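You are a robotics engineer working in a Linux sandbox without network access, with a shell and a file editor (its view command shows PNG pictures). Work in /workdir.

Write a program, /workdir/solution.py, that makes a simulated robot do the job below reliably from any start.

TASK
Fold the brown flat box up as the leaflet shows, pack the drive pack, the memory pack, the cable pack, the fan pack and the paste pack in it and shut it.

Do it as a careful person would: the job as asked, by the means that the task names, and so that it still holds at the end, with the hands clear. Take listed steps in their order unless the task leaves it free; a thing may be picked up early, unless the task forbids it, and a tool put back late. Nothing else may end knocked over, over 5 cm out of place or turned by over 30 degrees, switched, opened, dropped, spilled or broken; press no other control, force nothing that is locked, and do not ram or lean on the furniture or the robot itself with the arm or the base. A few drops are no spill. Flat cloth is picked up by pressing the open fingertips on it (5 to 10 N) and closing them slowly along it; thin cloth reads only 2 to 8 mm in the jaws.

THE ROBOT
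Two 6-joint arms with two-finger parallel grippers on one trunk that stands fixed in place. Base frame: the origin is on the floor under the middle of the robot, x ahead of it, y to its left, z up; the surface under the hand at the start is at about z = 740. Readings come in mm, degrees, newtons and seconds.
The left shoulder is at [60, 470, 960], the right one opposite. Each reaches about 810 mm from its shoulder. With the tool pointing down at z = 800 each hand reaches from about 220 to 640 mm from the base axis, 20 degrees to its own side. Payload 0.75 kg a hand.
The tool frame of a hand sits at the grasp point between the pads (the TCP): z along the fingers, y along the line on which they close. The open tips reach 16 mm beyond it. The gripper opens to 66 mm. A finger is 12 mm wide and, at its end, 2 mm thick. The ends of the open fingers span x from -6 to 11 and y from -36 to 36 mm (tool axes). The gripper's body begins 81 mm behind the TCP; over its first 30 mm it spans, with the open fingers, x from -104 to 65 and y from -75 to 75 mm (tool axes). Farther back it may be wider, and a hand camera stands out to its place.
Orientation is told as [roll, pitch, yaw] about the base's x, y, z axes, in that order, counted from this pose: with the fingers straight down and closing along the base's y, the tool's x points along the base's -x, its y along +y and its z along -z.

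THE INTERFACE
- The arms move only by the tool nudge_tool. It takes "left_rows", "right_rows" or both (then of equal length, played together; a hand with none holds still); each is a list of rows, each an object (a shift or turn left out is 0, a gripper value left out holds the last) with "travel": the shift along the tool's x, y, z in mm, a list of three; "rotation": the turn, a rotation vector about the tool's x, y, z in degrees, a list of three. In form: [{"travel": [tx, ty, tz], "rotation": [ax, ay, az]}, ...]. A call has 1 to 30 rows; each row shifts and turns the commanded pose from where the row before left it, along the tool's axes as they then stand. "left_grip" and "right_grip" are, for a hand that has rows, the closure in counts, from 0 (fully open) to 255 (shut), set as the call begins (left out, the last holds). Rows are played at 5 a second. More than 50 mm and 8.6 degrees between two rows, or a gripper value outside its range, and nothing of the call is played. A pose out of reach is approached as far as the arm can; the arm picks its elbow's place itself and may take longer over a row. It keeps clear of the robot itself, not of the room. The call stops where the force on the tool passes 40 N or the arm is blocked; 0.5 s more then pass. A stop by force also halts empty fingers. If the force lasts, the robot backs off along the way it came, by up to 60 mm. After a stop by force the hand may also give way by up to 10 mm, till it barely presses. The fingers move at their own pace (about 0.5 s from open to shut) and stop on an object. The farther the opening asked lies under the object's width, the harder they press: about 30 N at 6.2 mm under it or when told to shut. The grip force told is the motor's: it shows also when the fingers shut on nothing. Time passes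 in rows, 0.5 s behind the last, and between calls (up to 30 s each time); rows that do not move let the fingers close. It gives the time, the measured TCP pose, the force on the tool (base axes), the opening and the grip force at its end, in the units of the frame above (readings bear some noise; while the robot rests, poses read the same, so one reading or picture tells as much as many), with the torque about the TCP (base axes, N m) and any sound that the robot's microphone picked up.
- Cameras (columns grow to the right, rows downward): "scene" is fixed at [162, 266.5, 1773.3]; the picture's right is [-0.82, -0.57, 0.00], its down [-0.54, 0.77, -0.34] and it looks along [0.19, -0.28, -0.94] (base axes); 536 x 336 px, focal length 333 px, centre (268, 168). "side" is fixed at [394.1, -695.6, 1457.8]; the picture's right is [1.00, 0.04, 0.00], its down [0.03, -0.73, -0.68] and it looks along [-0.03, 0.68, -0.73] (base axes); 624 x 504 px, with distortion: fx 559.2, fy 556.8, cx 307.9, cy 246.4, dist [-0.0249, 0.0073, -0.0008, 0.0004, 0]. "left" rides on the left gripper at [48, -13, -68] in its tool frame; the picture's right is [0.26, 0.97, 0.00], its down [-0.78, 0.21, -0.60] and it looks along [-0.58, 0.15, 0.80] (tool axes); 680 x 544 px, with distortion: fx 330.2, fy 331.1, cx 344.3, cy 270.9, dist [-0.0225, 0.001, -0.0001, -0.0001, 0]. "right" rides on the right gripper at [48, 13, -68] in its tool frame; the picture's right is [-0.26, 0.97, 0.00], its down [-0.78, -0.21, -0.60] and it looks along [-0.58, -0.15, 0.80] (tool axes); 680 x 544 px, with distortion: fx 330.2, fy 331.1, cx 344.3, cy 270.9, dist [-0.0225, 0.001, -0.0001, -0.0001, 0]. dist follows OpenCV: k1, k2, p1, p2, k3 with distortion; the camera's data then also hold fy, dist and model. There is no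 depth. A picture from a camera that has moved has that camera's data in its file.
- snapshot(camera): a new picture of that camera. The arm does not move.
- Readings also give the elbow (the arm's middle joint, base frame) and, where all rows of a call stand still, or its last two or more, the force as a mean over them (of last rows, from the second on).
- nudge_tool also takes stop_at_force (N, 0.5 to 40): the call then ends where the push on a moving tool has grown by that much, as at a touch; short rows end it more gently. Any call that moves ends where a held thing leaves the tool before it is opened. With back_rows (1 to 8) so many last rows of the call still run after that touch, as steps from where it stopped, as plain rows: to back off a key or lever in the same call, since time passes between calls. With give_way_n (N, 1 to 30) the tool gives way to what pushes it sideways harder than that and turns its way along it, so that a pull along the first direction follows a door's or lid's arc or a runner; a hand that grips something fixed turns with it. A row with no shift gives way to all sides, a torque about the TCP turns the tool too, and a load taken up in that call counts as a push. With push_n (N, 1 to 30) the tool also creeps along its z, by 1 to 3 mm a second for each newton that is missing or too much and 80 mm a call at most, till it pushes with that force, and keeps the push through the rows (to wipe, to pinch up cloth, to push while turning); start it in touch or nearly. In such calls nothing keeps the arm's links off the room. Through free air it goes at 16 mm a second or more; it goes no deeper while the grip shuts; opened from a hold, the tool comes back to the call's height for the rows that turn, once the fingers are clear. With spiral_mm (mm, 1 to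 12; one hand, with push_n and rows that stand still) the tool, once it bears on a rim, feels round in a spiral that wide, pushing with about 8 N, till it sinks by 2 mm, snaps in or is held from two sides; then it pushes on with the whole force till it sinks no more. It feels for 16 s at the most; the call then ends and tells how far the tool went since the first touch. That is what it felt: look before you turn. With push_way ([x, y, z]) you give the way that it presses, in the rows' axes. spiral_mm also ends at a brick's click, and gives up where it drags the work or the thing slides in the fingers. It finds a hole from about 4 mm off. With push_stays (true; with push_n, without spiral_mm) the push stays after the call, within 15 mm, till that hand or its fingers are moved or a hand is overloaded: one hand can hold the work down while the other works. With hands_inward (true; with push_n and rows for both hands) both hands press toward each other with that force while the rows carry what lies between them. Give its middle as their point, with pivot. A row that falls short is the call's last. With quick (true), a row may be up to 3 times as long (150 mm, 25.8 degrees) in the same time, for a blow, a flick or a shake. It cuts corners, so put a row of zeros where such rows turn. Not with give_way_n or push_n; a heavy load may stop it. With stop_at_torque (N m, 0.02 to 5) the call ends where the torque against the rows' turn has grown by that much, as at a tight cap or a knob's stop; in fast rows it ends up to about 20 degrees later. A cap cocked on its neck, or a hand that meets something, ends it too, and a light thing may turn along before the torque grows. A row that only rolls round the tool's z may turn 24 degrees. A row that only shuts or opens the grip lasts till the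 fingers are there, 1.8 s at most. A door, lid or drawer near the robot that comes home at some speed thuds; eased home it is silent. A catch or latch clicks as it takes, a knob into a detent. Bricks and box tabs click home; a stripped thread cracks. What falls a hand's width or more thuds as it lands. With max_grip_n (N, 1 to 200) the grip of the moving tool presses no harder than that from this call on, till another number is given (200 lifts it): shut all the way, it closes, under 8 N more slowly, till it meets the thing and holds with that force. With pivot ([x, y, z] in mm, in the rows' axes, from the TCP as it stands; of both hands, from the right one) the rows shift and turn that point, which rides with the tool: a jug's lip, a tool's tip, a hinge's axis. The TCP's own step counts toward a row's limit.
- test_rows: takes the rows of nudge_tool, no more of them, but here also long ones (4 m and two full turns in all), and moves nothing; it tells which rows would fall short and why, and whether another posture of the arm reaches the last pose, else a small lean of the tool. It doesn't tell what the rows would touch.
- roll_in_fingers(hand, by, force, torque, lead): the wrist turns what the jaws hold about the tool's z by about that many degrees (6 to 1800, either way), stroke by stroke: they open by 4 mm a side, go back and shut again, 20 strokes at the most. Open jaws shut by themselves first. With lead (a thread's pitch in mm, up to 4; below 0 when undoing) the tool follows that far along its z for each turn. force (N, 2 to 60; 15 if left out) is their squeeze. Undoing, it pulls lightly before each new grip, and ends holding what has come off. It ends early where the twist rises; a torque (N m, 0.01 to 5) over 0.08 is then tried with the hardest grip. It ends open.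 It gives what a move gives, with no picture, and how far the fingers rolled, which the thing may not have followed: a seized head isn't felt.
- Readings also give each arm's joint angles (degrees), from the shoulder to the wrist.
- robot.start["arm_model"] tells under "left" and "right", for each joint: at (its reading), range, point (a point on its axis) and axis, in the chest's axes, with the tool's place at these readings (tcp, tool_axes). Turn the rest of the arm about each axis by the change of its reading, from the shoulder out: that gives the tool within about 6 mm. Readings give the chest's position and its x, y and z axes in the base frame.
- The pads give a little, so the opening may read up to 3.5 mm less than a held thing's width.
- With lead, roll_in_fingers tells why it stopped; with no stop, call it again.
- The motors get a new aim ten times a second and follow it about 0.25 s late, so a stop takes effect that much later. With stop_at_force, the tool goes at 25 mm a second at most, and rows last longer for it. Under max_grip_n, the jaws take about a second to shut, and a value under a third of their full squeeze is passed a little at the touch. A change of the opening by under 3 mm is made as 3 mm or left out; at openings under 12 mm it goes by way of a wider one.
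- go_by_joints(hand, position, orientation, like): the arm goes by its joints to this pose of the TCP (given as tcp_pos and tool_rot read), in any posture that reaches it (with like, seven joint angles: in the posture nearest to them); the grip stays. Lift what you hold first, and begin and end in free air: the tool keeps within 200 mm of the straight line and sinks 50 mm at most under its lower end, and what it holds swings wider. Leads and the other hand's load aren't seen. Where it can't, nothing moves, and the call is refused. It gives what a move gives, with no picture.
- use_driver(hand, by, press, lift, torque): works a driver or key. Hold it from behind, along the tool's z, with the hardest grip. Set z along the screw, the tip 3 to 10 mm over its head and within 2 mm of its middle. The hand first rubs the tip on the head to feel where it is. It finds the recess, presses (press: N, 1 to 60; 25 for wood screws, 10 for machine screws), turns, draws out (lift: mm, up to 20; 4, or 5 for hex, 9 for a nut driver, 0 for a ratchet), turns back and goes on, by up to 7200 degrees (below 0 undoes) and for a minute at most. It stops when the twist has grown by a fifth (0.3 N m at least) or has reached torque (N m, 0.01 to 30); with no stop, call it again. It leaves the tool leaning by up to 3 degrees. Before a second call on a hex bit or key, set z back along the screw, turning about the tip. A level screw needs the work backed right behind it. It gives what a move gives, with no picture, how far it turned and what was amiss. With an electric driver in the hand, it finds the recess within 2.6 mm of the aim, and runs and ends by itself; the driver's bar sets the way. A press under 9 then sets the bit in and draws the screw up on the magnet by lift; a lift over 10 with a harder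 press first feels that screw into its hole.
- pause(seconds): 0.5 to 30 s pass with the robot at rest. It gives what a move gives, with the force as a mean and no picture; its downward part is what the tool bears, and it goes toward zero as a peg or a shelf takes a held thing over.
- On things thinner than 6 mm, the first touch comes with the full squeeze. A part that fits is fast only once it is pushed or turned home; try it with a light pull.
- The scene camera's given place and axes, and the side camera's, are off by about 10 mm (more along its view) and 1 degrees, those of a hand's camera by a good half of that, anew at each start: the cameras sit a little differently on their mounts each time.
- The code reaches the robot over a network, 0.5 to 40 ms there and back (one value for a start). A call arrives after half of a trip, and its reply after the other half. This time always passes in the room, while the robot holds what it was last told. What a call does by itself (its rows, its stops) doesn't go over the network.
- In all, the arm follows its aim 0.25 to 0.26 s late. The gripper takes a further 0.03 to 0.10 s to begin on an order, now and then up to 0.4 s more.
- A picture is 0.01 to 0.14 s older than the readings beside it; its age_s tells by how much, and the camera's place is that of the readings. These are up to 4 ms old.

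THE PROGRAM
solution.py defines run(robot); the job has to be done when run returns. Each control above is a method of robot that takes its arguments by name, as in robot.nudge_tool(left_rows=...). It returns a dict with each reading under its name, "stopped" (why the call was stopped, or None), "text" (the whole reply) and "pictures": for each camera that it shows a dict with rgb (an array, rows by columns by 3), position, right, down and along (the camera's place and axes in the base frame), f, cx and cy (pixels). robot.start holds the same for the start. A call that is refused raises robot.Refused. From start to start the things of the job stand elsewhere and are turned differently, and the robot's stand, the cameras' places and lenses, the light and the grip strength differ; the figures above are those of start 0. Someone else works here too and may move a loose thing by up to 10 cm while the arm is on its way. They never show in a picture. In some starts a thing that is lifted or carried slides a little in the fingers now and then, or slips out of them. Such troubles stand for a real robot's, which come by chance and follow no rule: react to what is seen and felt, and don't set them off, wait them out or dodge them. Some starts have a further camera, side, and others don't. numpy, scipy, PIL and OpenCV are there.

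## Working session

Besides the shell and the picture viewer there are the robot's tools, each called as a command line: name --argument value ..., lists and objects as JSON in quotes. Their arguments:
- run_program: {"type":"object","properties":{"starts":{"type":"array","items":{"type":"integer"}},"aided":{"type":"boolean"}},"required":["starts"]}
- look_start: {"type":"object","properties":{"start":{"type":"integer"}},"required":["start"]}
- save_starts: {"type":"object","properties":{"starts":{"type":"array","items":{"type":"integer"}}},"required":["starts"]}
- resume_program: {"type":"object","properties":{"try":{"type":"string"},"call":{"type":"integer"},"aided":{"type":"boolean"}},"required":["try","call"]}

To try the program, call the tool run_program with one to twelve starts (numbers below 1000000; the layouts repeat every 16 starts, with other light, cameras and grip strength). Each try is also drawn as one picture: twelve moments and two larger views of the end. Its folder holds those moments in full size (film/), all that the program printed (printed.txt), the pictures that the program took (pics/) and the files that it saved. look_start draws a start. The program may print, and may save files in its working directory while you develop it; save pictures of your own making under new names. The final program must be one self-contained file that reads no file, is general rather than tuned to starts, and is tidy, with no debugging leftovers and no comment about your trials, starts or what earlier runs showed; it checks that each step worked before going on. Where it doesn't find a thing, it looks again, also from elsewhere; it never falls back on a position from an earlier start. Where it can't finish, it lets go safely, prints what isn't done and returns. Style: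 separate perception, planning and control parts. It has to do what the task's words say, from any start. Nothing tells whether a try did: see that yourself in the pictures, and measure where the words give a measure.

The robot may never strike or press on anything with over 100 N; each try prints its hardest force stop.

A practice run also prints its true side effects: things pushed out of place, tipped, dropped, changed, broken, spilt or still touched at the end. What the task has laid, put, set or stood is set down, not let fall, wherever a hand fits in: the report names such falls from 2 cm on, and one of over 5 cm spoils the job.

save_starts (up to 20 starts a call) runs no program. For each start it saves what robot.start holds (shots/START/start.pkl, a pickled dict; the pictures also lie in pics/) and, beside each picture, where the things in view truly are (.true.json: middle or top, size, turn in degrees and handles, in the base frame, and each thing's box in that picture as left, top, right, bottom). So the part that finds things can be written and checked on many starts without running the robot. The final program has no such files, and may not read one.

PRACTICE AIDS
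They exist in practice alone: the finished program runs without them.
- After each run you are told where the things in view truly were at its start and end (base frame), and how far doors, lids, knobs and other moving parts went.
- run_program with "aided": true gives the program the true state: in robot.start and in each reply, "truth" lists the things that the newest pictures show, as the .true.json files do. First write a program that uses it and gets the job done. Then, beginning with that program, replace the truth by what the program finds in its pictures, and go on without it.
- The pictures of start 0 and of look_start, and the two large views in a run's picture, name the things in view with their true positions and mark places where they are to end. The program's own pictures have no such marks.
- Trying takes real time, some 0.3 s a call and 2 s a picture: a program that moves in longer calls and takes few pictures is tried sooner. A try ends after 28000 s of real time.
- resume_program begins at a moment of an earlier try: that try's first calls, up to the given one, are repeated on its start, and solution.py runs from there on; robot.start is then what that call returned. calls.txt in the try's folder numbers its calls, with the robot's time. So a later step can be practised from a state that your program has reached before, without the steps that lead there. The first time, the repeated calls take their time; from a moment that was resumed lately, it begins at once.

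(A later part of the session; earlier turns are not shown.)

```bash
cd /workdir && cat src/d_move.py; sed -n '1,3p;140,200p' runs/071_start207/calls.txt | cut -c1-220
```

```text
# ============================================================ control

SAG = np.array([0.0, 0.95, 0.45, 0.0, 0.0, 0.0])
STICTION = np.array([0.12, 0.68, 0.38, 0.15, 0.2, 0.2])
NO_FORCE = np.zeros(3)


def divided(start, stations):
    """These stations {hand: pose}, with more between those that are too far apart for one row."""
    result = []
    for end in stations:
        gaps = [apart(start[hand], end[hand]) for hand in end]
        parts = max(1, *(math.ceil(max(distance / 49, angle / 8.5)) for distance, angle in gaps))
        result += [{hand: between(start[hand], end[hand], (i + 1) / parts) for hand in end} for i in range(parts)]
        start = end
    return result


def rows_through(poses):
    """The rows that lead from the first of these poses through the others."""
    changes = [inverse(before) @ after for before, after in zip(poses, poses[1:])]
    return [{"travel": change[:3, 3].tolist(), "rotation": rotation_vector(change[:3, :3]).tolist()}
            for change in changes]


class Arm:
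    """One arm's command: where it should truly be, and what it is told so as to get there."""

    def __init__(self, hand, scene):
        self.hand, self.scene = hand, scene
        self.aim = None                   # the pose that the robot was last told
        self.goal = None                  # where the tool is meant to be
        self.force = NO_FORCE             # what it is meant to exert there
        self.contact = TIP
        self.way = np.zeros(6)            # which way each joint last turned, -1 to 1
        self.lag = np.array([SAG + STICTION, SAG - STICTION])
        self.reading = self.joints = None

    def read(self, reply):
        self.reading = read_pose(reply, self.hand)
        joints = solve(self.hand, self.reading)
        self.joints = np.delete(np.array(reply[self.hand + "_joint angles"], float), 2)
        if joints is not None and np.abs(joints - self.joints).max() < 1:
            self.joints = joints

    @property
    def true_joints(self):
        return self.joints + self.scene.joint_errors(self.hand)

    @property
    def pose(self):
        return forward(self.hand, self.true_joints)[0]

    def solids(self, in_hand):
        """Rough solids round the whole arm, with these that are given in the tool's frame."""
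        pose, _, (shoulder, _, elbow, wrist, *_) = forward(self.hand, self.true_joints)
        star = np.vstack([np.eye(3), -np.eye(3)])
        body = np.vstack([ball[:3] + ball[3] * star for ball in BODY_BALLS])
        links = [np.vstack([end + 45 * star for end in ends]) for ends in ((shoulder, elbow), (elbow, wrist))]
        return links + [apply(pose, solid) for solid in (body, *in_hand)]

    def rest_here(self):
        self.goal, self.force = self.pose, NO_FORCE

    def joints_for(self, pose):
        joints = solve(self.hand, pose)
        if joints is None:
            raise Failed(f"the {self.hand} hand can't reach far enough")
        return joints

    def aim_for(self, joints, change, force):
        """The pose to command so that the joints, turning by `change`, get here and exert this force."""
        self.way = np.clip(self.way + change / 0.12, -1, 1)
        lag = self.lag[0] + (self.lag[1] - self.lag[0]) * (self.way + 1) / 2
        give = joint_load(self.hand, joints, force, self.contact) / JOINT_STIFFNESS
        told = joints - self.scene.joint_errors(self.hand) - lag + give
        return forward(self.hand, np.clip(told, JOINT_RANGE[0] - 2, JOINT_RANGE[1] + 2))[0]

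    def learn_lag(self):
        """After a move through free air, note how far each joint stayed behind its command."""
        told = solve(self.hand, self.aim)
        for side, chosen in enumerate((self.way < -0.99, self.way > 0.99)):
            if told is not None:
                usual = SAG + (1 - 2 * side) * STICTION
                learnt = np.clip(self.lag[side] + 0.7 * (self.joints - told - self.lag[side]), usual - 0.7, usual + 0.7)
                self.lag[side, chosen] = learnt[chosen]


class Arms:
    """Moves the two arms in true coordinates, and takes pictures."""

    def __init__(self, robot, scene):
        self.robot, self.scene = robot, scene
        self.arm = {hand: Arm(hand, scene) for hand in HANDS}
        self.reply = None
        self.clicked = False                          # whether a click has been heard
        self.take(robot.start)

    def __getitem__(self, hand):
        return self.arm[hand]

    def take(self, reply):
        self.reply = {key: value for key, value in reply.items() if key != "pictures"}
        self.clicked |= bool(re.search(r"heard:.*click", reply.get("text", "")))
        for arm in self.arm.values():
            arm.read(reply)

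    def wait(self, seconds):
        self.take(self.robot.pause(seconds=seconds))

    def opening(self, hand):
        return self.reply[hand + "_grip_width"]

    def load(self, hand):
        return np.linalg.norm(self.reply[hand + "_force"])

    def picture(self, camera):
        in_hand = {hand: hand_solids(self.opening(hand), self.scene.carried.get(hand)) for hand in HANDS}
        others = [solid for hand in HANDS if hand != camera for solid in self[hand].solids(in_hand[hand])]
        return Picture(camera, self.robot.snapshot(camera=camera)["pictures"][camera], in_hand.get(camera, ()), others)

    def swing(self, hand, pose):
        """Go there by the joints; this also makes the robot's command known exactly."""
        arm = self[hand]
        joints = arm.joints_for(pose)
        aim = arm.aim_for(joints, joints - arm.true_joints, NO_FORCE)
        angles = Rotation.from_matrix(aim[:3, :3] @ TOOL_AT_ZERO).as_euler("xyz", degrees=True)
        self.take(self.robot.go_by_joints(hand=hand, position=aim[:3, 3].tolist(), orientation=angles.tolist(),
                                          like=np.insert(joints, 2, 0.0).tolist()))
        arm.aim, arm.goal, arm.force = aim, pose, NO_FORCE

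    def play(self, aims, openings=None, **options):
        """Command these poses, one a row. A stop ends the step, unless it was for something leaving the fingers."""
        aims = {**{hand: [self[hand].aim] for hand in openings or ()}, **aims}
        grips = {hand + "_grip": round(255 * (1 - width / WIDEST)) for hand, width in (openings or {}).items()}
        stations = [{hand: poses[min(i, len(poses) - 1)] for hand, poses in aims.items()}
                    for i in range(max(len(poses) for poses in aims.values()))]
        while stations:
            stations = divided({hand: self[hand].aim for hand in stations[0]}, stations)
            batch, before = stations[:30], {hand: self[hand].aim for hand in HANDS}
            rows = {hand + "_rows": rows_through([before[hand]] + [station[hand] for station in batch])
                    for hand in batch[0]}
            self.take(self.robot.nudge_tool(**rows, **grips, **options))
            stopped = self.reply["stopped"]
            for hand in HANDS:
                self[hand].aim = self[hand].reading if stopped else batch[-1].get(hand, before[hand])
            if stopped and "left the tool" in self.reply["text"]:
                row = re.search(r"in row (\d+)", self.reply["text"])
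                played = min(int(row[1]) if row else 30, len(batch)) - 1
                stations = [{**before, **station} for station in stations[played:]]
            elif stopped or "as far as the arm can" in self.reply["text"]:
                raise Failed(f"the arms were stopped ({stopped or 'out of reach'})")
            else:
                stations = stations[30:]

    def move(self, paths, step=25.0, forces=None, free=False, **options):
        """Lead the tools along straight lines through these poses, while their forces go over to `forces`."""
        paths = {hand: [self[hand].goal, *(within_reach(hand, pose) for pose in np.reshape(path, (-1, 4, 4)))]
                 for hand, path in paths.items()}
        legs = max(len(path) for path in paths.values()) - 1
        paths = {hand: path + path[-1:] * (legs + 1 - len(path)) for hand, path in paths.items()}
        counts = [max(1, *(math.ceil(max(distance / step, angle / min(7.5, 0.6 * step)))
                           for distance, angle in (apart(*path[leg:leg + 2]) for path in paths.values())))
                  for leg in range(legs)]
        aims = {}
        for hand, path in paths.items():
            arm = self[hand]
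            poses = [between(*path[leg:leg + 2], (i + 1) / count) for leg, count in enumerate(counts)
                     for i in range(count)]
            wanted = np.asarray((forces or {}).get(hand, arm.force), float)
            if wanted.ndim == 1:
                poses += poses[-1:] * (len(poses) == 1 and not np.array_equal(wanted, arm.force))
                pushes = [(arm.force + wanted) / 2] + [wanted] * (len(poses) - 1)
            else:
                wanted = np.vstack([arm.force, wanted])
                pushes = [wanted[leg] + (wanted[leg + 1] - wanted[leg]) * (i + 1) / count
                          for leg, count in enumerate(counts) for i in range(count)]
            joints = [arm.true_joints if free else arm.joints_for(arm.goal)] + [arm.joints_for(pose) for pose in poses]
            aims[hand] = [arm.aim_for(after, after - before, push)
                          for before, after, push in zip(joints, joints[1:], pushes)]
            arm.goal, arm.force = path[-1], pushes[-1]
        self.play(aims, **options)
        for hand in paths if free else ():
            self[hand].learn_lag()

    def press(self, hand, pose, newtons):
        """Set the tool down on something at about this pose, and press from the height at which it comes to rest."""
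        arm = self[hand]
        self.move({hand: pose}, 3.0, {hand: -Z * 6})
        arm.goal = moved(pose, Z * np.clip(apply(arm.pose, TIP)[2] - apply(pose, TIP)[2], -4, 8))
        self.move({hand: arm.goal}, forces={hand: -Z * newtons})

    def bear_down(self, hand, newtons):
        """Lean on what the tool holds or meets, and follow it down until it gives way no more."""
        arm = self[hand]
        for _ in range(4):
            height = arm.pose[2, 3]
            arm.goal = moved(arm.goal, Z * (height + 2.5 - arm.goal[2, 3]))
            self.move({hand: [moved(arm.goal, Z * -2.5)] * 3}, forces={hand: -Z * newtons})
            if height - arm.pose[2, 3] < 2:
                return

    def settle(self, *hands, within=0.8):
        """Trim the commands until these free hands stand at their goals."""
        for _ in range(3):
            misses = {hand: apart(self[hand].pose @ rigid(TIP), self[hand].goal @ rigid(TIP)) for hand in hands}
            off = [hand for hand, (distance, angle) in misses.items() if distance > within or angle > 0.6 * within]
            if not off:
                return
            self.move({hand: self[hand].goal for hand in off}, free=True)

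    def travel(self, targets, openings=None):
        """Go through free air to these poses, by a way that is clear."""
        starts, openings = {hand: self[hand].goal for hand in HANDS}, openings or {}
        targets = {hand: pose for hand, pose in targets.items() if max(apart(starts[hand], pose)) > 1}
        if targets:
            paths = Space(self.scene).route(starts, targets,
                                            {hand: openings.get(hand, self.opening(hand)) for hand in HANDS})
            self.move({hand: path[1:] for hand, path in paths.items()}, 42.0, dict.fromkeys(paths, NO_FORCE), free=True,
                      openings=openings)
        elif any(abs(self.opening(hand) - width) > 3 for hand, width in openings.items()):
            self.play({}, openings)

    def grip(self, hand, opening, squeeze=200, rows=1):
        """Open or shut one hand where it stands."""
        self.play({hand: [self[hand].aim] * rows}, {hand: opening}, max_grip_n=squeeze)
        return self.opening(hand)
1 1.8 s go_by_joints
2 3.7 s go_by_joints
3 3.7 s snapshot
140 236.5 s snapshot
141 237.9 s nudge_tool
142 242.3 s nudge_tool
143 243.4 s nudge_tool
144 244.4 s nudge_tool
145 249.9 s pause
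146 252.2 s nudge_tool
147 253.4 s nudge_tool
148 254.3 s nudge_tool
149 255.4 s nudge_tool
150 260.1 s nudge_tool
151 260.1 s snapshot
152 260.2 s snapshot
153 260.3 s snapshot
154 265.5 s nudge_tool
155 265.5 s snapshot
156 265.6 s snapshot
157 265.7 s snapshot
158 271.1 s nudge_tool
159 271.2 s snapshot
160 271.2 s snapshot
161 271.3 s snapshot
162 282.4 s nudge_tool
163 284.0 s nudge_tool
164 285.5 s nudge_tool
165 286.3 s go_by_joints
166 287.0 s go_by_joints
167 290.1 s nudge_tool
168 290.1 s snapshot
169 290.2 s snapshot
170 290.3 s snapshot
171 293.3 s nudge_tool
172 293.4 s snapshot
173 293.4 s snapshot
174 293.5 s snapshot
175 296.6 s nudge_tool
176 296.7 s snapshot
177 296.7 s snapshot
178 296.8 s snapshot
179 317.7 s nudge_tool
180 317.8 s snapshot
181 319.6 s nudge_tool
182 320.6 s nudge_tool
183 321.3 s nudge_tool
184 322.1 s nudge_tool
185 323.1 s nudge_tool
186 325.8 s nudge_tool
187 327.2 s nudge_tool
188 329.4 s nudge_tool
189 330.7 s nudge_tool
190 331.5 s nudge_tool
191 332.2 s nudge_tool
192 332.9 s nudge_tool
193 334.3 s nudge_tool
194 335.4 s nudge_tool
195 337.4 s nudge_tool
196 338.7 s nudge_tool
197 338.8 s snapshot
198 342.3 s nudge_tool
199 342.4 s snapshot
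200 343.3 s nudge_tool
```

```bash
cd /workdir && ls runs/071_start207/pics/*.png | sed 's#.*/##' | sed -n '56,95p' | tr '\n' ' '; ls runs/071_start207/film; sed -n '120,141p' runs/071_start207/calls.txt | tr '\n' ';'; ls dev; cat dev/mont.py 2>/dev/null | head -30
```

```text
181_scene.png 182_left.png 183_right.png 191_scene.png 192_left.png 193_right.png 195_scene.png 196_left.png 197_right.png 199_scene.png 200_left.png 201_right.png 204_right.png 222_right.png 224_right.png 00_0s.png
01_28s.png
02_88s.png
03_109s.png
04_127s.png
05_165s.png
06_199s.png
07_231s.png
08_266s.png
09_293s.png
10_393s.png
11_438s.png
120 204.9 s pause;121 207.2 s nudge_tool;122 208.4 s nudge_tool;123 209.3 s nudge_tool;124 210.4 s nudge_tool;125 216.0 s nudge_tool;126 216.0 s snapshot;127 216.1 s snapshot;128 216.2 s snapshot;129 230.6 s nudge_tool;130 230.7 s snapshot;131 230.7 s snapshot;132 230.8 s snapshot;133 232.3 s nudge_tool;134 233.1 s nudge_tool;135 233.8 s nudge_tool;136 234.6 s nudge_tool;137 235.5 s nudge_tool;138 236.4 s nudge_tool;139 236.5 s snapshot;140 236.5 s snapshot;141 237.9 s nudge_tool;calfit.pkl
calfit.py
calmodel.py
cam.py
dry.py
dyn.py
e1.py
e2.py
e3.py
e4.py
e5.py
e6.py
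e7.py
e8.py
ed.py
f1.py
f2.py
f3.py
final.py
fing.py
fing2.py
fl.pkl
fm.py
go.sh
hand.py
harness.py
kin.py
last.sh
lg.sh
lib0.py
mk.py
mk.sh
mont.py
mos.py
pl.py
sv.py
t1.py
t_cal.py
tf.py
tl.py
top.py
tp.py
tq.py
tr.py
ts.py
tv.py
tw.py
wrap.py
x1.py
x10.py
x11.py
x12.py
x13.py
x14.py
x15.py
x16.py
x17.py
x18.py
x19.py
x2.py
x3.py
x4.py
x5.py
x6.py
x7.py
x8.py
x9.py
xc.py
y1.py
y2.py
y3.py
y4.py
y5.py
y6.py
#!/usr/bin/env python3
"""mont.py out cols scale files... (file may have :r for rot180, :x0,y0,x1,y1 crop)"""
import sys,cv2,numpy as np,os
out,cols,sc=sys.argv[1],int(sys.argv[2]),float(sys.argv[3])
ims=[]
for f in sys.argv[4:]:
    p=f.split(':'); im=cv2.imread(p[0])
    for o in p[1:]:
        if o=='r': im=cv2.rotate(im,cv2.ROTATE_180)
        elif o=='g': im=(255*(im/255.)**0.55).astype(np.uint8)
        else:
            a=list(map(int,o.split(','))); im=im[a[1]:a[3],a[0]:a[2]]
    im=cv2.resize(im,None,fx=sc,fy=sc,interpolation=cv2.INTER_CUBIC if sc>1 else cv2.INTER_AREA)
    cv2.putText(im,os.path.basename(p[0])[:-4],(3,14),0,0.5,(0,255,255),1)
    ims.append(im)
H=max(i.shape[0] for i in ims);W=max(i.shape[1] for i in ims)
R=(len(ims)+cols-1)//cols
M=np.zeros((R*H,cols*W,3),np.uint8)
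for k,i in enumerate(ims): M[k//cols*H:k//cols*H+i.shape[0],k%cols*W:k%cols*W+i.shape[1]]=i
cv2.imwrite(out,M)
```

```bash
cd /workdir && cat src/c_steps.py
```

```text
# ---- plans for the folding steps

TIPPED = 50.0                     # how far the blank is tipped over a pinned panel
# Tipping it by a finger under its edge: its angle, the hand's tilt, the finger's depth and its push.
REGRIP = [(3.5, 9, 13, 2), (4, 9, 13, 5), (13, 12, 14, 5), (24, 20, 18, 4), (36, 27, 24, 2.5), (TIPPED - 2, 30, 26, 2)]
# A crease springs back to about two thirds of these angles.
OVERFOLD = {"side": 149.0, "front ear": 146.0, "back ear": 160.0, "wing": 156.0}
LEANS = range(-30, 31, 10)


def spots_along(name):
    """How far from the middle of its crease a panel may be worked."""
    return [along for along in (0, -28, 28, -55, 55) if abs(along) < HALF_WIDTH[kind(name)]]


def working_hands(plans):
    """The hands that may hold while one of these plans is worked."""
    return sorted({other_hand(plan.hand) for plan in plans})


def far_side(scene):
    return "side+" if cos(scene.place[2]) > 0 else "side-"


def plan_tipping(scene, name):
    """Pin this flat side, tip the blank up over it by the edge of its twin, then pinch the twin and set it down."""
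    space = Space(scene, without=family(twin(name)))
    pivot = space.hinge(name) @ turn(Z, 180)
    length = LENGTH[kind(name)]
    span = np.linalg.norm((space.hinge(twin(name)) - pivot)[:3, 3])
    plans = []
    for hand, along, lean, flip in itertools.product(HANDS, spots_along(name), range(-20, 21, 10), (1, -1)):
        scoop = Scoop(along, lean, flip)
        poses = [scoop.at(pivot, span + length + 7, 0, above) for above in (75, 0)]
        poses += [scoop.at(pivot, span + length, angle, 0, tilt) for angle, tilt in ((TIPPED - 4, 6), (TIPPED, 30))]
        poses += [scoop.at(pivot @ rigid(X * span), length - 25, 90, above, 0, 0) for above in (0, 70)]
        stiff = abs(np.dot(unit((poses[1][:3, 3] - SHOULDER[hand]) * [1, 1, 0]), pivot[:3, 0]))
        plans.append(Plan(hand, poses, 0.5 * abs(lean) + 0.04 * abs(along) + 15 * stiff, scoop=scoop, span=span))
    plans = space.fitting(plans)
    raised = Space(scene, pivot @ turn(Y, -TIPPED - 4) @ inverse(pivot) @ space.frame, {name: TIPPED + 4})
    points = [apply(pivot, (-22, along, CARD / 2)) for along in spots_along(name)]
    spots = [(point, 0.1 * abs(apply(inverse(space.frame), point)[1] - 30)) for point in points]
    return paired(plans, raised.fitting(pressing_plans(working_hands(plans), spots)),
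                  lambda plan, hold: 0.15 * abs(apply(inverse(pivot), hold.point)[1] - plan.scoop.along))


def plan_sweep(scene, name):
    """Fold a side or a wing over with one finger, the other hand pressing clear of its swing."""
    space = Space(scene, without=family(name))
    hinge, length = space.hinge(name), LENGTH[kind(name)]
    plans = []
    for hand, along, lean, flip in itertools.product(HANDS, spots_along(name), LEANS, (1, -1)):
        scoop = Scoop(along, lean, flip)
        poses = [scoop.at(hinge, length + beyond, angle, above) for beyond, angle, above in
                 ((6, 0, 75), (6, 0, 0), (0, 45, 0), (-12, 90, 0), (-12, OVERFOLD[kind(name)], 0), (-4, 50, 50))]
        plans.append(Plan(hand, poses, 0.3 * abs(lean) + 0.04 * abs(along), scoop=scoop))
    plans = space.fitting(plans)
    spots = [(apply(hinge, (-depth, along, CARD / 2)), 0.08 * depth) for depth in (65, 90, 115)
             for along in np.linspace(-1, 1, 5) * (75 if kind(name) == "wing" else 60)]
    holds = Space(scene).fitting(pressing_plans(working_hands(plans), spots))
    swing = [Space(scene, angles={name: angle}) for angle in (100, 125, OVERFOLD[kind(name)])]
    for hold in holds:
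        hold.room = min(hold.room, *(swung.room(hold.hand, hold.poses[0], 0.0, berth=-1) for swung in swing))
    return paired(plans, [hold for hold in holds if hold.room > 6],
                  lambda plan, hold: 0.1 * abs(apply(inverse(hinge), hold.point)[1] - plan.scoop.along))


def plan_ear(scene, name):
    """Sweep an ear inward with the shut fingers, the other hand holding its side."""
    side = PANELS[name][0]
    space = Space(scene, without=[name, side])
    corner, angle = np.sign(SLABS[name].mean(0) * [1, 1, 0]), space.angles[name]
    first = angle - 15 if angle > 25 else min(angle, -32.0)
    wanted = space.frame[:3, :3] @ unit(corner * [-1, 1, 0]) * 0.27
    plans = []
    for hand, (lean, way), heading in itertools.product(
            HANDS, [(0, 0)] + list(itertools.product((15, 28), range(0, 360, 30))), range(0, 360, 90)):
        top = np.array([sin(lean) * cos(way), sin(lean) * sin(way), cos(lean)])
        if np.dot(top, wanted) >= 0:
            axes = facing(np.zeros(3), -top, heading + heading_of(space.frame) + 45)[:3, :3]
            start, end = against_ear(space, name, first, axes, 8), against_ear(space, name, 76, axes)
            sweep = [against_ear(space, name, angle, axes) for angle in (50, 100, OVERFOLD[kind(name)])]
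            plans.append(Plan(hand, [moved(start, Z * 65), start, *sweep, moved(end, Z * 65)],
                              30 * np.linalg.norm(top[:2] - wanted[:2]), 0.0, axes=axes, first=first))
    plans, whole = space.fitting(plans), Space(scene)
    return paired(plans, whole.fitting(pinching_plans(working_hands(plans), whole, [side, "front"])))


LIFT = 45.0                       # how far the box is lifted for a finger to get under it
RIDGE = rigid((-3.0, 0.0, 55.0))                  # from the front wall's crease to its top, when it stands
# The inner finger's way about the crease: radius and angle.
FRONT_SWEEP = [(88, 22), (88, 45), (88, 70), (90, 90)]
# And about the ridge: radius and angle, with the hand's tilt, opening and push.
ROLL = [(37, 118, 40, 25, 6), (36, 150, 40, 50, 7), (36, 180, 32, 50, 7), (37, 208, 15, 39, 6), (36, 225, 2, 31, 6)]


def plan_front(scene):
    """Get under the front panels while the other hand lifts the box, raise them and roll them over."""
    space = Space(scene, without=family("front") + ["front ear+", "front ear-"])
    hinge = space.hinge("front")
    plans = []
    for hand, along, lean, flip in itertools.product(HANDS, (0, -25, 25), range(-20, 21, 10), (1, -1)):
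        scoop = Scoop(along, lean, flip, -1)
        poses = [scoop.at(hinge, 135, 0, above, 40, 0) for above in (75, 8)] + [scoop.at(hinge, 88, 70, 0, 40, 0)]
        poses += [scoop.at(hinge @ RIDGE, radius, angle, 0, *grip) for radius, angle, *grip, _ in ROLL[1::3]]
        poses += [scoop.at(hinge, 14, 100, above, 0, 12) for above in (0, 70)]
        plans.append(Plan(hand, poses, 0.4 * abs(lean) + 0.05 * abs(along), 20.0, scoop=scoop))
    plans, whole = space.fitting(plans), Space(scene)
    return paired(plans, whole.fitting(pinching_plans(working_hands(plans), whole, SIDES)),
                  lambda plan, hold: 1.5 * max(0, 87 - scene.angles[twin(hold.wall)]))


# The tray's tilt, and the angle at which the panel is pinched.
TIPPING = {"wing": (45.0, 22.0), "flap": (16.0, 26.0)}
PINCH_FOLD = 108.0                # how far it is folded then; the flap is left at that, so that it grips the front wall
BITE = 27.0                       # how far a panel goes in between the fingers


def tipped(space, name, share=1.0):
    """The box's frame when it is tipped over its far edge, so that a wing or the flap leaves the table."""
    if name == "flap":
        reach = FLAP_V + WALL_V + CARD / 2
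    else:
        reach = WING_U + max(SIDE_U + CARD / 2, WING_U + LENGTH["wing"] * cos(space.angles[twin(name)]))
    hinge = space.hinge(name)
    return turn(hinge[:3, 1], -share * TIPPING[kind(name)][0], apply(hinge, (-reach, 0, -CARD / 2))) @ space.frame


def pinching_panel(space, name, scoop, angle, share=0.0):
    """The pose that has a wing or the flap in its fingers, folded by this angle, with the box tipped by that share."""
    hinge = tipped(space, name, share) @ inverse(space.frame) @ space.hinge(name)
    return scoop.at(hinge, LENGTH[kind(name)] - BITE, angle, 0, 90 - angle, 0)


def front_holds(scene, plans, later=lambda pinch: []):
    """The pinches on the front wall that go with these plans, and from which the hand reaches its later poses."""
    whole, bare = Space(scene), Space(scene, without=list(PANELS))
    holds = whole.fitting(pinching_plans(working_hands(plans), whole, ["front"], 20 if scene.packed else 30))
    for hold in holds:
        poses = later(hold.poses[0])
        hold.room = min(hold.room, ROOMY, *(bare.room(hold.hand, pose, 20.0) for pose in poses))
        hold.poses += poses
    return [hold for hold in holds if hold.room > 0]


def plan_lid_panel(scene, name):
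    """Pinch a wing or the flap while the other hand tips the tray, set its crease down and fold it over."""
    space, plans = Space(scene, None, {"back": 0, "lid": 0}, without=[name]), []
    for hand, along, lean, flip in itertools.product(HANDS, spots_along(name), LEANS, (1, -1)):
        scoop = Scoop(along, lean, flip)
        pinch = pinching_panel(space, name, scoop, TIPPING[kind(name)][1], 1.0)
        poses = [backed(pinch, 65), pinch] + [pinching_panel(space, name, scoop, angle) for angle in (90, PINCH_FOLD)]
        plans.append(Plan(hand, poses, 0.3 * abs(lean) + 0.04 * abs(along), 20.0, scoop=scoop, start_opening=WIDEST))
    plans, tipping = space.fitting(plans), tipped(space, name) @ inverse(space.frame)
    return paired(plans, front_holds(scene, plans, lambda pinch: [tipping @ pinch]))


# The way of the fingertips on the lid's outer face: the back wall's angle, the lid's, and how far from its crease.
RAISING = [(16, 4, 135), (35, 8, 125), (55, 9, 115), (75, 9, 110), (88, 12, 105)]
CLOSING = RAISING[:4] + [(90, 14, 96), (90, 30, 90), (90, 44, 88)]
AJAR = (90, 64, 85)
TUCKING = [(67, 96), (68, 102), (70, 104), (72, 104), (75, 104), (79, 104)]       # the lid's angle and the flap's
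STRADDLE = 45.0                   # the opening that takes the lid's front corner
LID_CREASE = np.array([0.0, WALL_V, 55.0])


def lid_panels(frame, back, lid, flap=0.0):
    return fold(frame, {**dict.fromkeys(CREASES, 0.0), "back": back, "lid": lid, "flap": flap})


def closing_way(angles):
    """The fingertips' way in shutting the lid. One that is bent from an earlier try goes over by the back wall."""
    back, lid = angles["back"], max(angles["lid"], CLOSING[-1][1])
    if angles["lid"] < 20:
        return CLOSING
    return [(back - 20, 0, -14), (70, 0, -12), (90, 0, -8), (90, 0, 3), (90, lid, 12), (90, lid, 88)]


def on_lid(frame, axes, back, lid, radius):
    """The pose with the fingertips on the outer face of the lid or the back wall, and the way in which they push."""
    panel = lid_panels(frame, back, lid)["lid" if radius > 0 else "back"]
    reach = ((STICK[:4] - TIP) @ axes.T @ panel[:3, 2]).max()
    return rigid(apply(panel, (0, LID_V + radius, -reach)) - axes @ TIP, axes), panel[:3, 2]


def under_lid(frame, axes, beyond):
    """The pose with the fingertips low over the table, so far beyond the end of the flat lid."""
    return rigid(apply(frame, (0, FLAP_V + beyond, 15)) - axes @ TIP, axes)


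def on_flap(lid, flap, radius=25.0):
    """A point on the flap's outer face, in the box's frame."""
    return apply(lid_panels(np.eye(4), 90, lid, flap)["flap"], (0, FLAP_V + radius, 0))


def astride_lid(frame, scoop, lid, point):
    """The pose with one fingertip at this point before the flap and the other on the lid."""
    below = np.dot(LID_CREASE - point, (0, cos(lid), sin(lid))) + CARD / 2
    tilt = math.degrees(math.asin(below / STRADDLE)) - (90 - lid)
    axes = rotation(X * tilt) @ aligned(rotation(Y * scoop.lean) @ -Z, -Y * scoop.flip)
    fingertip = point + X * scoop.along + Z * 4.5 * abs(sin(scoop.lean))
    return frame @ rigid(fingertip - axes @ scoop.contact(STRADDLE), axes)


def behind_box(frame, axes, along):
    """The pose with the shut fingertips on the table and the fingers against the back wall."""
    corners = (STICK - TIP) @ axes.T @ frame[:3, :3]
    height = -corners[:, 2].min()
    reach = -corners[corners[:, 2] + height < 58, 1].min()
    return rigid(apply(frame, (along, WALL_V + reach, height)) - axes @ TIP, axes)


def plan_tuck(scene, plan):
    """How the holding hand takes the lid over from the pushing hand, which then backs the box."""
    frame = scene.frame
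    pusher, hand = on_lid(frame, plan.axes, *AJAR)[0], plan.hold.hand
    space, tucks = Space(scene, without=list(PANELS)), []
    for along, lean, flip in itertools.product((0, -25, 25, -45, 45), LEANS, (1, -1)):
        scoop = Scoop(along, lean, flip)
        poses = [astride_lid(frame, scoop, lid, on_flap(lid, flap)) for lid, flap in ((66, 55), (79, 110))]
        poses += [astride_lid(frame, scoop, 91, np.array([0, -WALL_V, 64]))]
        tucks.append(Plan(hand, [plan.hold.poses[-1], *poses], 0.2 * abs(lean) + 0.05 * abs(along), STRADDLE,
                          scoop=scoop))
    tuck = space.best(tucks, balls(plan.hand, pusher, solve(plan.hand, pusher), 0.0)[FINGERS:])
    if tuck is None:
        return None
    stops = []
    for tilt, lean in itertools.product((4, 12), LEANS):
        upright = frame[:3, :3] @ rotation(Y * lean) @ (0, -sin(tilt), -cos(tilt))
        stop = behind_box(frame, aligned(upright, plan.axes[:, 1]), tuck.scoop.along)
        stops.append(Plan(plan.hand, [pusher, moved(stop, Z * 70), stop], 0.2 * abs(lean) + 0.3 * tilt, 0.0))
    tuck.stop = space.best(stops, tuck.balls[len(tuck.balls) // 4:])
    return tuck.stop and tuck


def behind_lid(frame, axes):
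    """The pose in which the shut fingers wait behind the half-raised lid."""
    return moved(on_lid(frame, axes, *RAISING[0])[0], frame[:3, 1] * 45 + Z * 10)


def from_under_lid(frame, pinch):
    """The poses by which a hand that pinches the front wall gets out from under the lid."""
    out = backed(pinch, 45)
    return [out, moved(out, frame[:3, 1] * -70 + Z * 25), moved(out, frame[:3, 1] * -70 + Z * 90)]


def pushing_plans(space, way):
    """The fitting plans for shut fingers that lean toward the tray and follow way(axes)."""
    plans = []
    for hand, tilt, swing, roll in itertools.product(HANDS, (36, 46), range(-45, 46, 15), (0, 90, 180, 270)):
        axes = space.frame[:3, :3] @ rotation(Z * swing) @ aligned((0, -sin(tilt), -cos(tilt)), X) @ rotation(Z * roll)
        plans.append(Plan(hand, way(axes), 0.15 * abs(swing) + 0.3 * (46 - tilt), 0.0, axes=axes))
    return space.fitting(plans)


def plan_raising(scene):
    """One hand gets under the lid while the other tips the tray, and raises it with the back wall."""
    space = Space(scene, without=family("back"))
    frame, tipping = space.frame, tipped(space, "flap") @ inverse(space.frame)

    def way(axes):
        start = under_lid(frame, axes, 50)
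        return [moved(start, Z * 70), start, *(on_lid(frame, axes, *step)[0] for step in RAISING[2::2]),
                behind_lid(frame, axes)]

    plans = pushing_plans(space, way)
    return paired(plans, front_holds(scene, plans, lambda pinch: [tipping @ pinch]))


def plan_shutting(scene):
    """One hand pushes the lid over; the other, leaning out of its way, holds the tray and then tucks the flap in."""
< truncated lines 274-299 >
...se(box_frame(*start)) for part in range(parts + 1)]


def plan_carry(scene, place):
    """Take the box by a standing wall and draw it to this place."""
    space, plans = Space(scene), []
    for plan in space.fitting(pinching_plans(HANDS, space, ("side+", "side-", "front"), 22 if scene.packed else 30)):
        way = [move @ plan.poses[0] for move in box_way(scene.place, place)]
        plans.append(Plan(plan.hand, [*way, moved(way[-1], Z * 70)], plan.penalty + ROOMY - plan.room, PINCH,
                          hold=plan))
    return Space(scene, without=list(PANELS)).best(plans)


def plan_slide(scene, place):
    """Press on both flat ends of the box and draw it to this place. Only nearly upright fingers grip the card."""
    space, bare = Space(scene), Space(scene, without=list(PANELS))
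    moves = box_way(scene.place, place)
    lid_hand = "left" if cos(scene.place[2]) > 0 else "right"
    plans = {}
    for hand, lines in ((lid_hand, (190, 235, 280, 115)), (other_hand(lid_hand), (-60, -112, -170, 0))):
        plans[hand] = []
        for u, v, lean, heading in itertools.product((0, -50, 50), lines, (0, 12), range(0, 360, 45)):
            point = apply(space.frame, (u, v, CARD + 4.5 * sin(lean)))
            pose = facing(point, unit((point - SHOULDER[hand]) * [1, 1, 0]) * sin(lean) - Z * cos(lean), heading)
            poses = [moved(pose, Z * 75), *(move @ pose for move in moves), moved(moves[-1] @ pose, Z * 75)]
            if space.fits(Plan(hand, poses[:2], opening=0.0)):
                plans[hand].append(Plan(hand, poses, 0.4 * lean + 0.04 * abs(u) + lines.index(v), 0.0))
    return paired(*(bare.fitting(choices)[:40] for choices in plans.values()))


# ---- plans for the packs

LOOKING = 105.0                   # from how far above a pack or its slot a hand looks at it
# How far askew the fingers come down round a pack, which they turn as they shut, and how much wider they are than it.
GRASPS = ((0, 20), (0, 10), (-24, 32), (24, 32))


@functools.cache
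def around_pack(name, lean, cant=0.0):
    """The tool's pose in a pack's frame with the pack between its fingertips; leaning keeps the pads flat on it."""
    axes = rotation(Y * cant) @ aligned(rotation(X * lean) @ -Z, X)
    height = 9.5 + 3 * abs(sin(lean)) + PACKS[name][0] / 2 * abs(sin(cant))
    return rigid(Z * height - axes @ (TIP - 5 * Z), axes)


def looking_down_on(pose):
    """A pose above this one and turned alike, from which the hand's camera sees all round its fingertips."""
    above = backed(pose, LOOKING / -pose[2, 2]) if pose[2, 0] < 0 else moved(pose, Z * LOOKING)
    return moved(above, unit(pose[:3, 0] * [1, 1, 0]) * (34 - 45 * abs(pose[2, 0])))


def turned_alike(name, frame):
    """The frames in which a pack would lie just the same."""
    return [frame @ turn(Z, yaw) for yaw in range(0, 360, 90 if PACKS[name][0] == PACKS[name][1] else 180)]


def room_in_tray(frame, pose, opening):
    """How far the fingers stay from the tray's walls; outside the tray they have room enough."""
    corners = apply(inverse(frame) @ pose, STICK + np.sign(STICK) * Y * opening / 2)
    if np.abs(corners[0, :2]).max() > 104:
        return ROOMY
    u, v, _ = corners[corners[:, 2] < 56].T
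    return min(105 - np.abs(u).max(), v.min() + 80, 88 - v.max())


def plan_setting(space, name, hand, held, targets):
    """Set a held pack down in one of these frames."""
    plans = []
    for frame in (frame for target in targets for frame in turned_alike(name, target)):
        pose = frame @ held
        room = room_in_tray(space.frame, pose, PACKS[name][0] + 6)
        if room > 0:
            plans.append(Plan(hand, [moved(pose, Z * LOOKING), pose], max(4 - room, 0), None, frame=frame))
    return space.best(plans)


def plan_picking(scene, name, targets, hands=HANDS):
    """Take a pack so that the same hand can set it down in one of these frames."""
    supposed = scene.supposing()
    supposed.loose = {**scene.loose, **{other: scene.frame @ frame for other, frame in scene.packed.items()}}
    space, plans = Space(supposed, without=[name]), []
    for hand, frame, lean, cant, (twist, spare) in itertools.product(
            hands, turned_alike(name, scene.loose[name]), range(-50, 51, 10), (0, -12, 12), GRASPS):
        pose = frame @ turn(Z, twist) @ around_pack(name, lean, cant)
        held = moved(around_pack(name, lean), Z * PACKS[name][0] / 2 * abs(sin(cant)))
        penalty = 0.15 * abs(lean) + max(abs(lean) - 45, 0) + abs(cant) + 0.5 * abs(twist) + max(20 - spare, 0)
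        plans.append(Plan(hand, [looking_down_on(pose), moved(pose, Z * 75), moved(pose, Z * 35), pose], penalty,
                          min(PACKS[name][0] + spare, WIDEST), held=held, lean=lean))
    best, settings = None, {}
    for plan in sorted(plans, key=lambda plan: plan.penalty):
        if best is not None and 2 * ROOMY - plan.penalty <= best.worth:
            break
        if space.fits(plan):
            if (plan.hand, plan.lean) not in settings:
                settings[plan.hand, plan.lean] = plan_setting(space, name, plan.hand, plan.held, targets)
            setting = settings[plan.hand, plan.lean]
            if setting is not None and (best is None or plan.score + setting.score > best.worth):
                best, plan.worth = plan, plan.score + setting.score
    return best


def slots(scene):
    """The frames in which the next pack may be laid: on the box's floor while there is room, then on another pack."""
    piles = {u: [] for u in COLUMNS}
    for name, frame in scene.packed.items():
        piles[min(COLUMNS, key=lambda u: abs(u - frame[0, 3]))].append(PACKS[name][2])
    layer = min(len(pile) for pile in piles.values())
    return [scene.frame @ rigid((u * (1 - 0.1 * layer), 0, CARD + sum(pile)))
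            for u, pile in piles.items() if len(pile) == layer]


def plan_packing(scene, name, frame):
    """Take a pack that lies in this frame into the box."""
    supposed = scene.supposing()
    supposed.loose = {**scene.loose, name: frame}
    return plan_picking(supposed, name, slots(scene))


def footprints(scene, places):
    """Where the box covers the table at these places and on its way between them."""
    flat = np.vstack([apply(pose, SURFACE[name]) for name, pose in scene.panels.items()])
    points = [flat]
    for start, end in zip([scene.place, *places], places):
        there = box_frame(*start) @ inverse(scene.frame)
        points += [apply(move @ there, flat) for move in box_way(start, end)]
    return cKDTree(np.vstack(points)[:, :2])


def clearance(points, name, frame):
    return points.query(apply(frame, pack_points(name))[:, :2])[0].min()


def free_spots(scene, name, here, places):
    """Frames on the bare table where a pack is out of the way of the box at these places, the nearest first."""
    box, things, bare = footprints(scene, places), cKDTree(scene.obstacles([name])[:, :2]), cKDTree(scene.bare)
    spots = []
    for hand, x, y in itertools.product(HANDS, range(270, 640, 25), range(0, 560, 25)):
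        point = np.array([x, -y * MIRROR[hand], TABLE])
        way = point - SHOULDER[hand]
        frame = box_frame(*point[:2], math.degrees(math.atan2(way[1], way[0])) + 90)
        in_reach = 250 < np.linalg.norm(way[:2]) < 600
        if in_reach and clearance(box, name, frame) > 45 and clearance(things, name, frame) > 32:
            around = apply(frame, pack_points(name) * [1.5, 1.3, 0])[:, :2]
            spots.append((np.linalg.norm(point - here) + 1000 * np.mean(bare.query(around)[0] > 6), frame))
    return [frame for _, frame in sorted(spots, key=by_score)]


def handy_spots(scene, name):
    """The free spots from which a pack is easily packed."""
    for spot in free_spots(scene, name, scene.loose[name][:3, 3], [scene.place])[:60]:
        plan = plan_packing(scene, name, spot)
        if plan is not None and plan.worth > 18:
            yield spot


def choose_spot(scene, name, spots):
    """The first of these spots to which a hand brings a pack with ease, else the best, or None."""
    options = [(-np.inf, None)]
    for spot in itertools.islice(spots, 12):
        plan = plan_picking(scene, name, [spot])
        if plan is not None:
            options.append((plan.worth, spot))
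            if plan.worth > 10:
                break
    return max(options, key=by_score)[1]


# ---- where the box should lie, and what is to be done to it next

HOME = np.array([418.0, -45.0, 7.0])              # here both arms reach all round it, if its lid points to the left
PACKING = np.array([400.0, -5.0, 7.0])            # and here both reach into it
ROLLING = "rolling the front wall"


def mirrored(scene, place):
    """A place meant for a box whose lid points to the left, for the box as it really lies."""
    x, y, yaw = place
    return np.array([x, y, yaw] if cos(scene.place[2]) > 0 else [x, -y, 180 - yaw], float)


def crowding(scene, place):
    """How far the box would reach into the leaflet or under the robot's stand at this place."""
    points = np.vstack([apply(pose, EDGES[name][0]) for name, pose in fold(box_frame(*place), scene.angles).items()])
    depth = PLATFORM_X + 12 - points[:, 0].min()
    if scene.leaflet is not None:
        x, y, _ = apply(inverse(scene.leaflet), points).T
        depth = max(depth, np.minimum(x + 6, 216 - np.abs(y)).max())
    return max(depth, 0.0)


def distance_between(first, second):
    return math.hypot(*(first[:2] - second[:2])) + 3 * abs(wrap(first[2] - second[2]))


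def choose_place(scene, planners, enough, near, shunned):
    """A place near the given one where the box is clear of the room and these planners all do well."""
    grid = itertools.product((400, 418, 436), (-120, -95, -70, -45, -20, 5, 30, 55),
                             (-28, -21, -14, -7, 0, 7, 14, 21, 28))
    costs = []
    for place in (mirrored(scene, place) for place in grid):
        if all(distance_between(place, other) > 35 for other in shunned):
            costs.append((0.04 * distance_between(place, near) + 0.5 * crowding(scene, place), place))
    best, best_score = None, -np.inf
    for cost, place in sorted(costs, key=by_score)[:70]:
        if enough - cost <= best_score:
            break
        score = enough - cost
        for planner, angles in planners:
            supposed = scene.supposing(place, angles)
            supposed.loose = {}
            plan = planner(supposed)
            score = min(score, -np.inf if plan is None else plan.worth - cost)
            if score <= best_score:
                break
        else:
            best, best_score = place, score
    return best


def packing_place(scene, names):
    """A place for the box at which the hands can pack all these packs, or else the first of them; or None."""
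    planners = [(functools.partial(plan_packing, name=name, frame=scene.loose[name]), {})
                for name in names if name in scene.loose]
    for wanted in (planners, planners[:1]):
        place = choose_place(scene, wanted, 26.0, mirrored(scene, PACKING), [scene.place])
        if place is not None:
            return place
    return None


def viewing_pose(space, hand, target):
    """A pose from which a hand's camera looks at this point, from the side of its shoulder."""
    plans = []
    for swing, distance, height in itertools.product((0, -22, 22, -44, 44), (190, 235, 150), (165, 210, 260)):
        way = rotation(Z * swing) @ unit((target - SHOULDER[hand]) * [1, 1, 0])
        pose = facing(target - way * distance + Z * height, way * 0.42 - Z, math.degrees(math.atan2(way[1], way[0])))
        plans.append(Plan(hand, [pose], 0.1 * abs(swing) + 0.05 * abs(distance - 190) + 0.06 * (height - 165)))
    best = space.best(plans)
    return parked(hand) if best is None else best.poses[0]


def way_out(pose):
    """Poses by which a hand leaves the box: back along its fingers, then up."""
    back = backed(pose, 35)
    return [back, moved(back, Z * max(20.0, TABLE + 150 - back[2, 3]))]


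class Step:
    """Something to be done to the box: how it is planned, and the name of the job's method that does it."""

    def __init__(self, scene, title, planner, action, name=None, enough=16.0, doubtful=None):
        self.title, self.action, self.enough = title, action, enough
        self.arguments = () if name is None else (name,)
        self.planner = lambda scene: planner(scene, *self.arguments)
        self.doubtful = doubtful or self.arguments            # the creases that may stand anyhow afterward
        # What the box is moved for, if it must be: planners with the angles that they meet, their worth, a place.
        self.wishes = [(self.planner, {})], enough + 6, scene.place if enough < 10 else mirrored(scene, HOME)


def next_fold(scene, locked, tries):
    """The next step in folding the box up, by how its panels stand; None when it is ready to be packed."""
    angles, far = scene.angles, far_side(scene)

    def short_of(least, name, title):
        """A crease that stays just short, however often it is folded, has all the set that it takes."""
        return angles[name] < least - 3 * max(tries[title] - 1, 0)

    if not locked:
        if angles[twin(far)] < 14:
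            step = Step(scene, "bending the sides", plan_tipping, "tip", far, 6.0, SIDES)
            step.wishes[0].extend((functools.partial(plan_sweep, name=name), {far: 23, twin(far): 48})
                                  for name in SIDES)
            return step
        for name in (far, twin(far)):
            if short_of(70, name, "raising " + name):
                return Step(scene, "raising " + name, plan_sweep, "sweep", name, 5.0)
    for name, least in (("front ear+", 62), ("front ear-", 62), ("back ear+", 85), ("back ear-", 85)):
        uncovered = angles["back"] < 18 and (kind(name) == "back ear" or not locked)
        if uncovered and short_of(least, name, "folding " + name):
            return Step(scene, "folding " + name, plan_ear, "fold_ear", name, 14.0)
    if not locked:
        return Step(scene, ROLLING, plan_front, "fold_front", doubtful=("front", "front ear+", "front ear-"))
    if angles["back"] < 18:
        for name, least in (("flap", 40), ("wing+", 20), ("wing-", 20)):
            if angles[name] < least:
                return Step(scene, "bending " + name, plan_lid_panel, "fold_lid_panel", name)
            if name != "flap" and short_of(84, name, "raising " + name):
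                return Step(scene, "raising " + name, plan_sweep, "sweep", name, 8.0)
        return Step(scene, "raising the lid", plan_raising, "raise_lid", doubtful=("back",))
    return None


def shutting_step(scene):
    return Step(scene, "shutting the lid", plan_shutting, "shut_lid", enough=12.0, doubtful=("back", "flap"))


def is_shut(scene):
    """Whether the lid's front edge lies down on the front wall; only the tucked flap keeps it there."""
    return apply(fold(np.eye(4), scene.angles)["lid"], (0, FLAP_V, 0))[2] < 66
```

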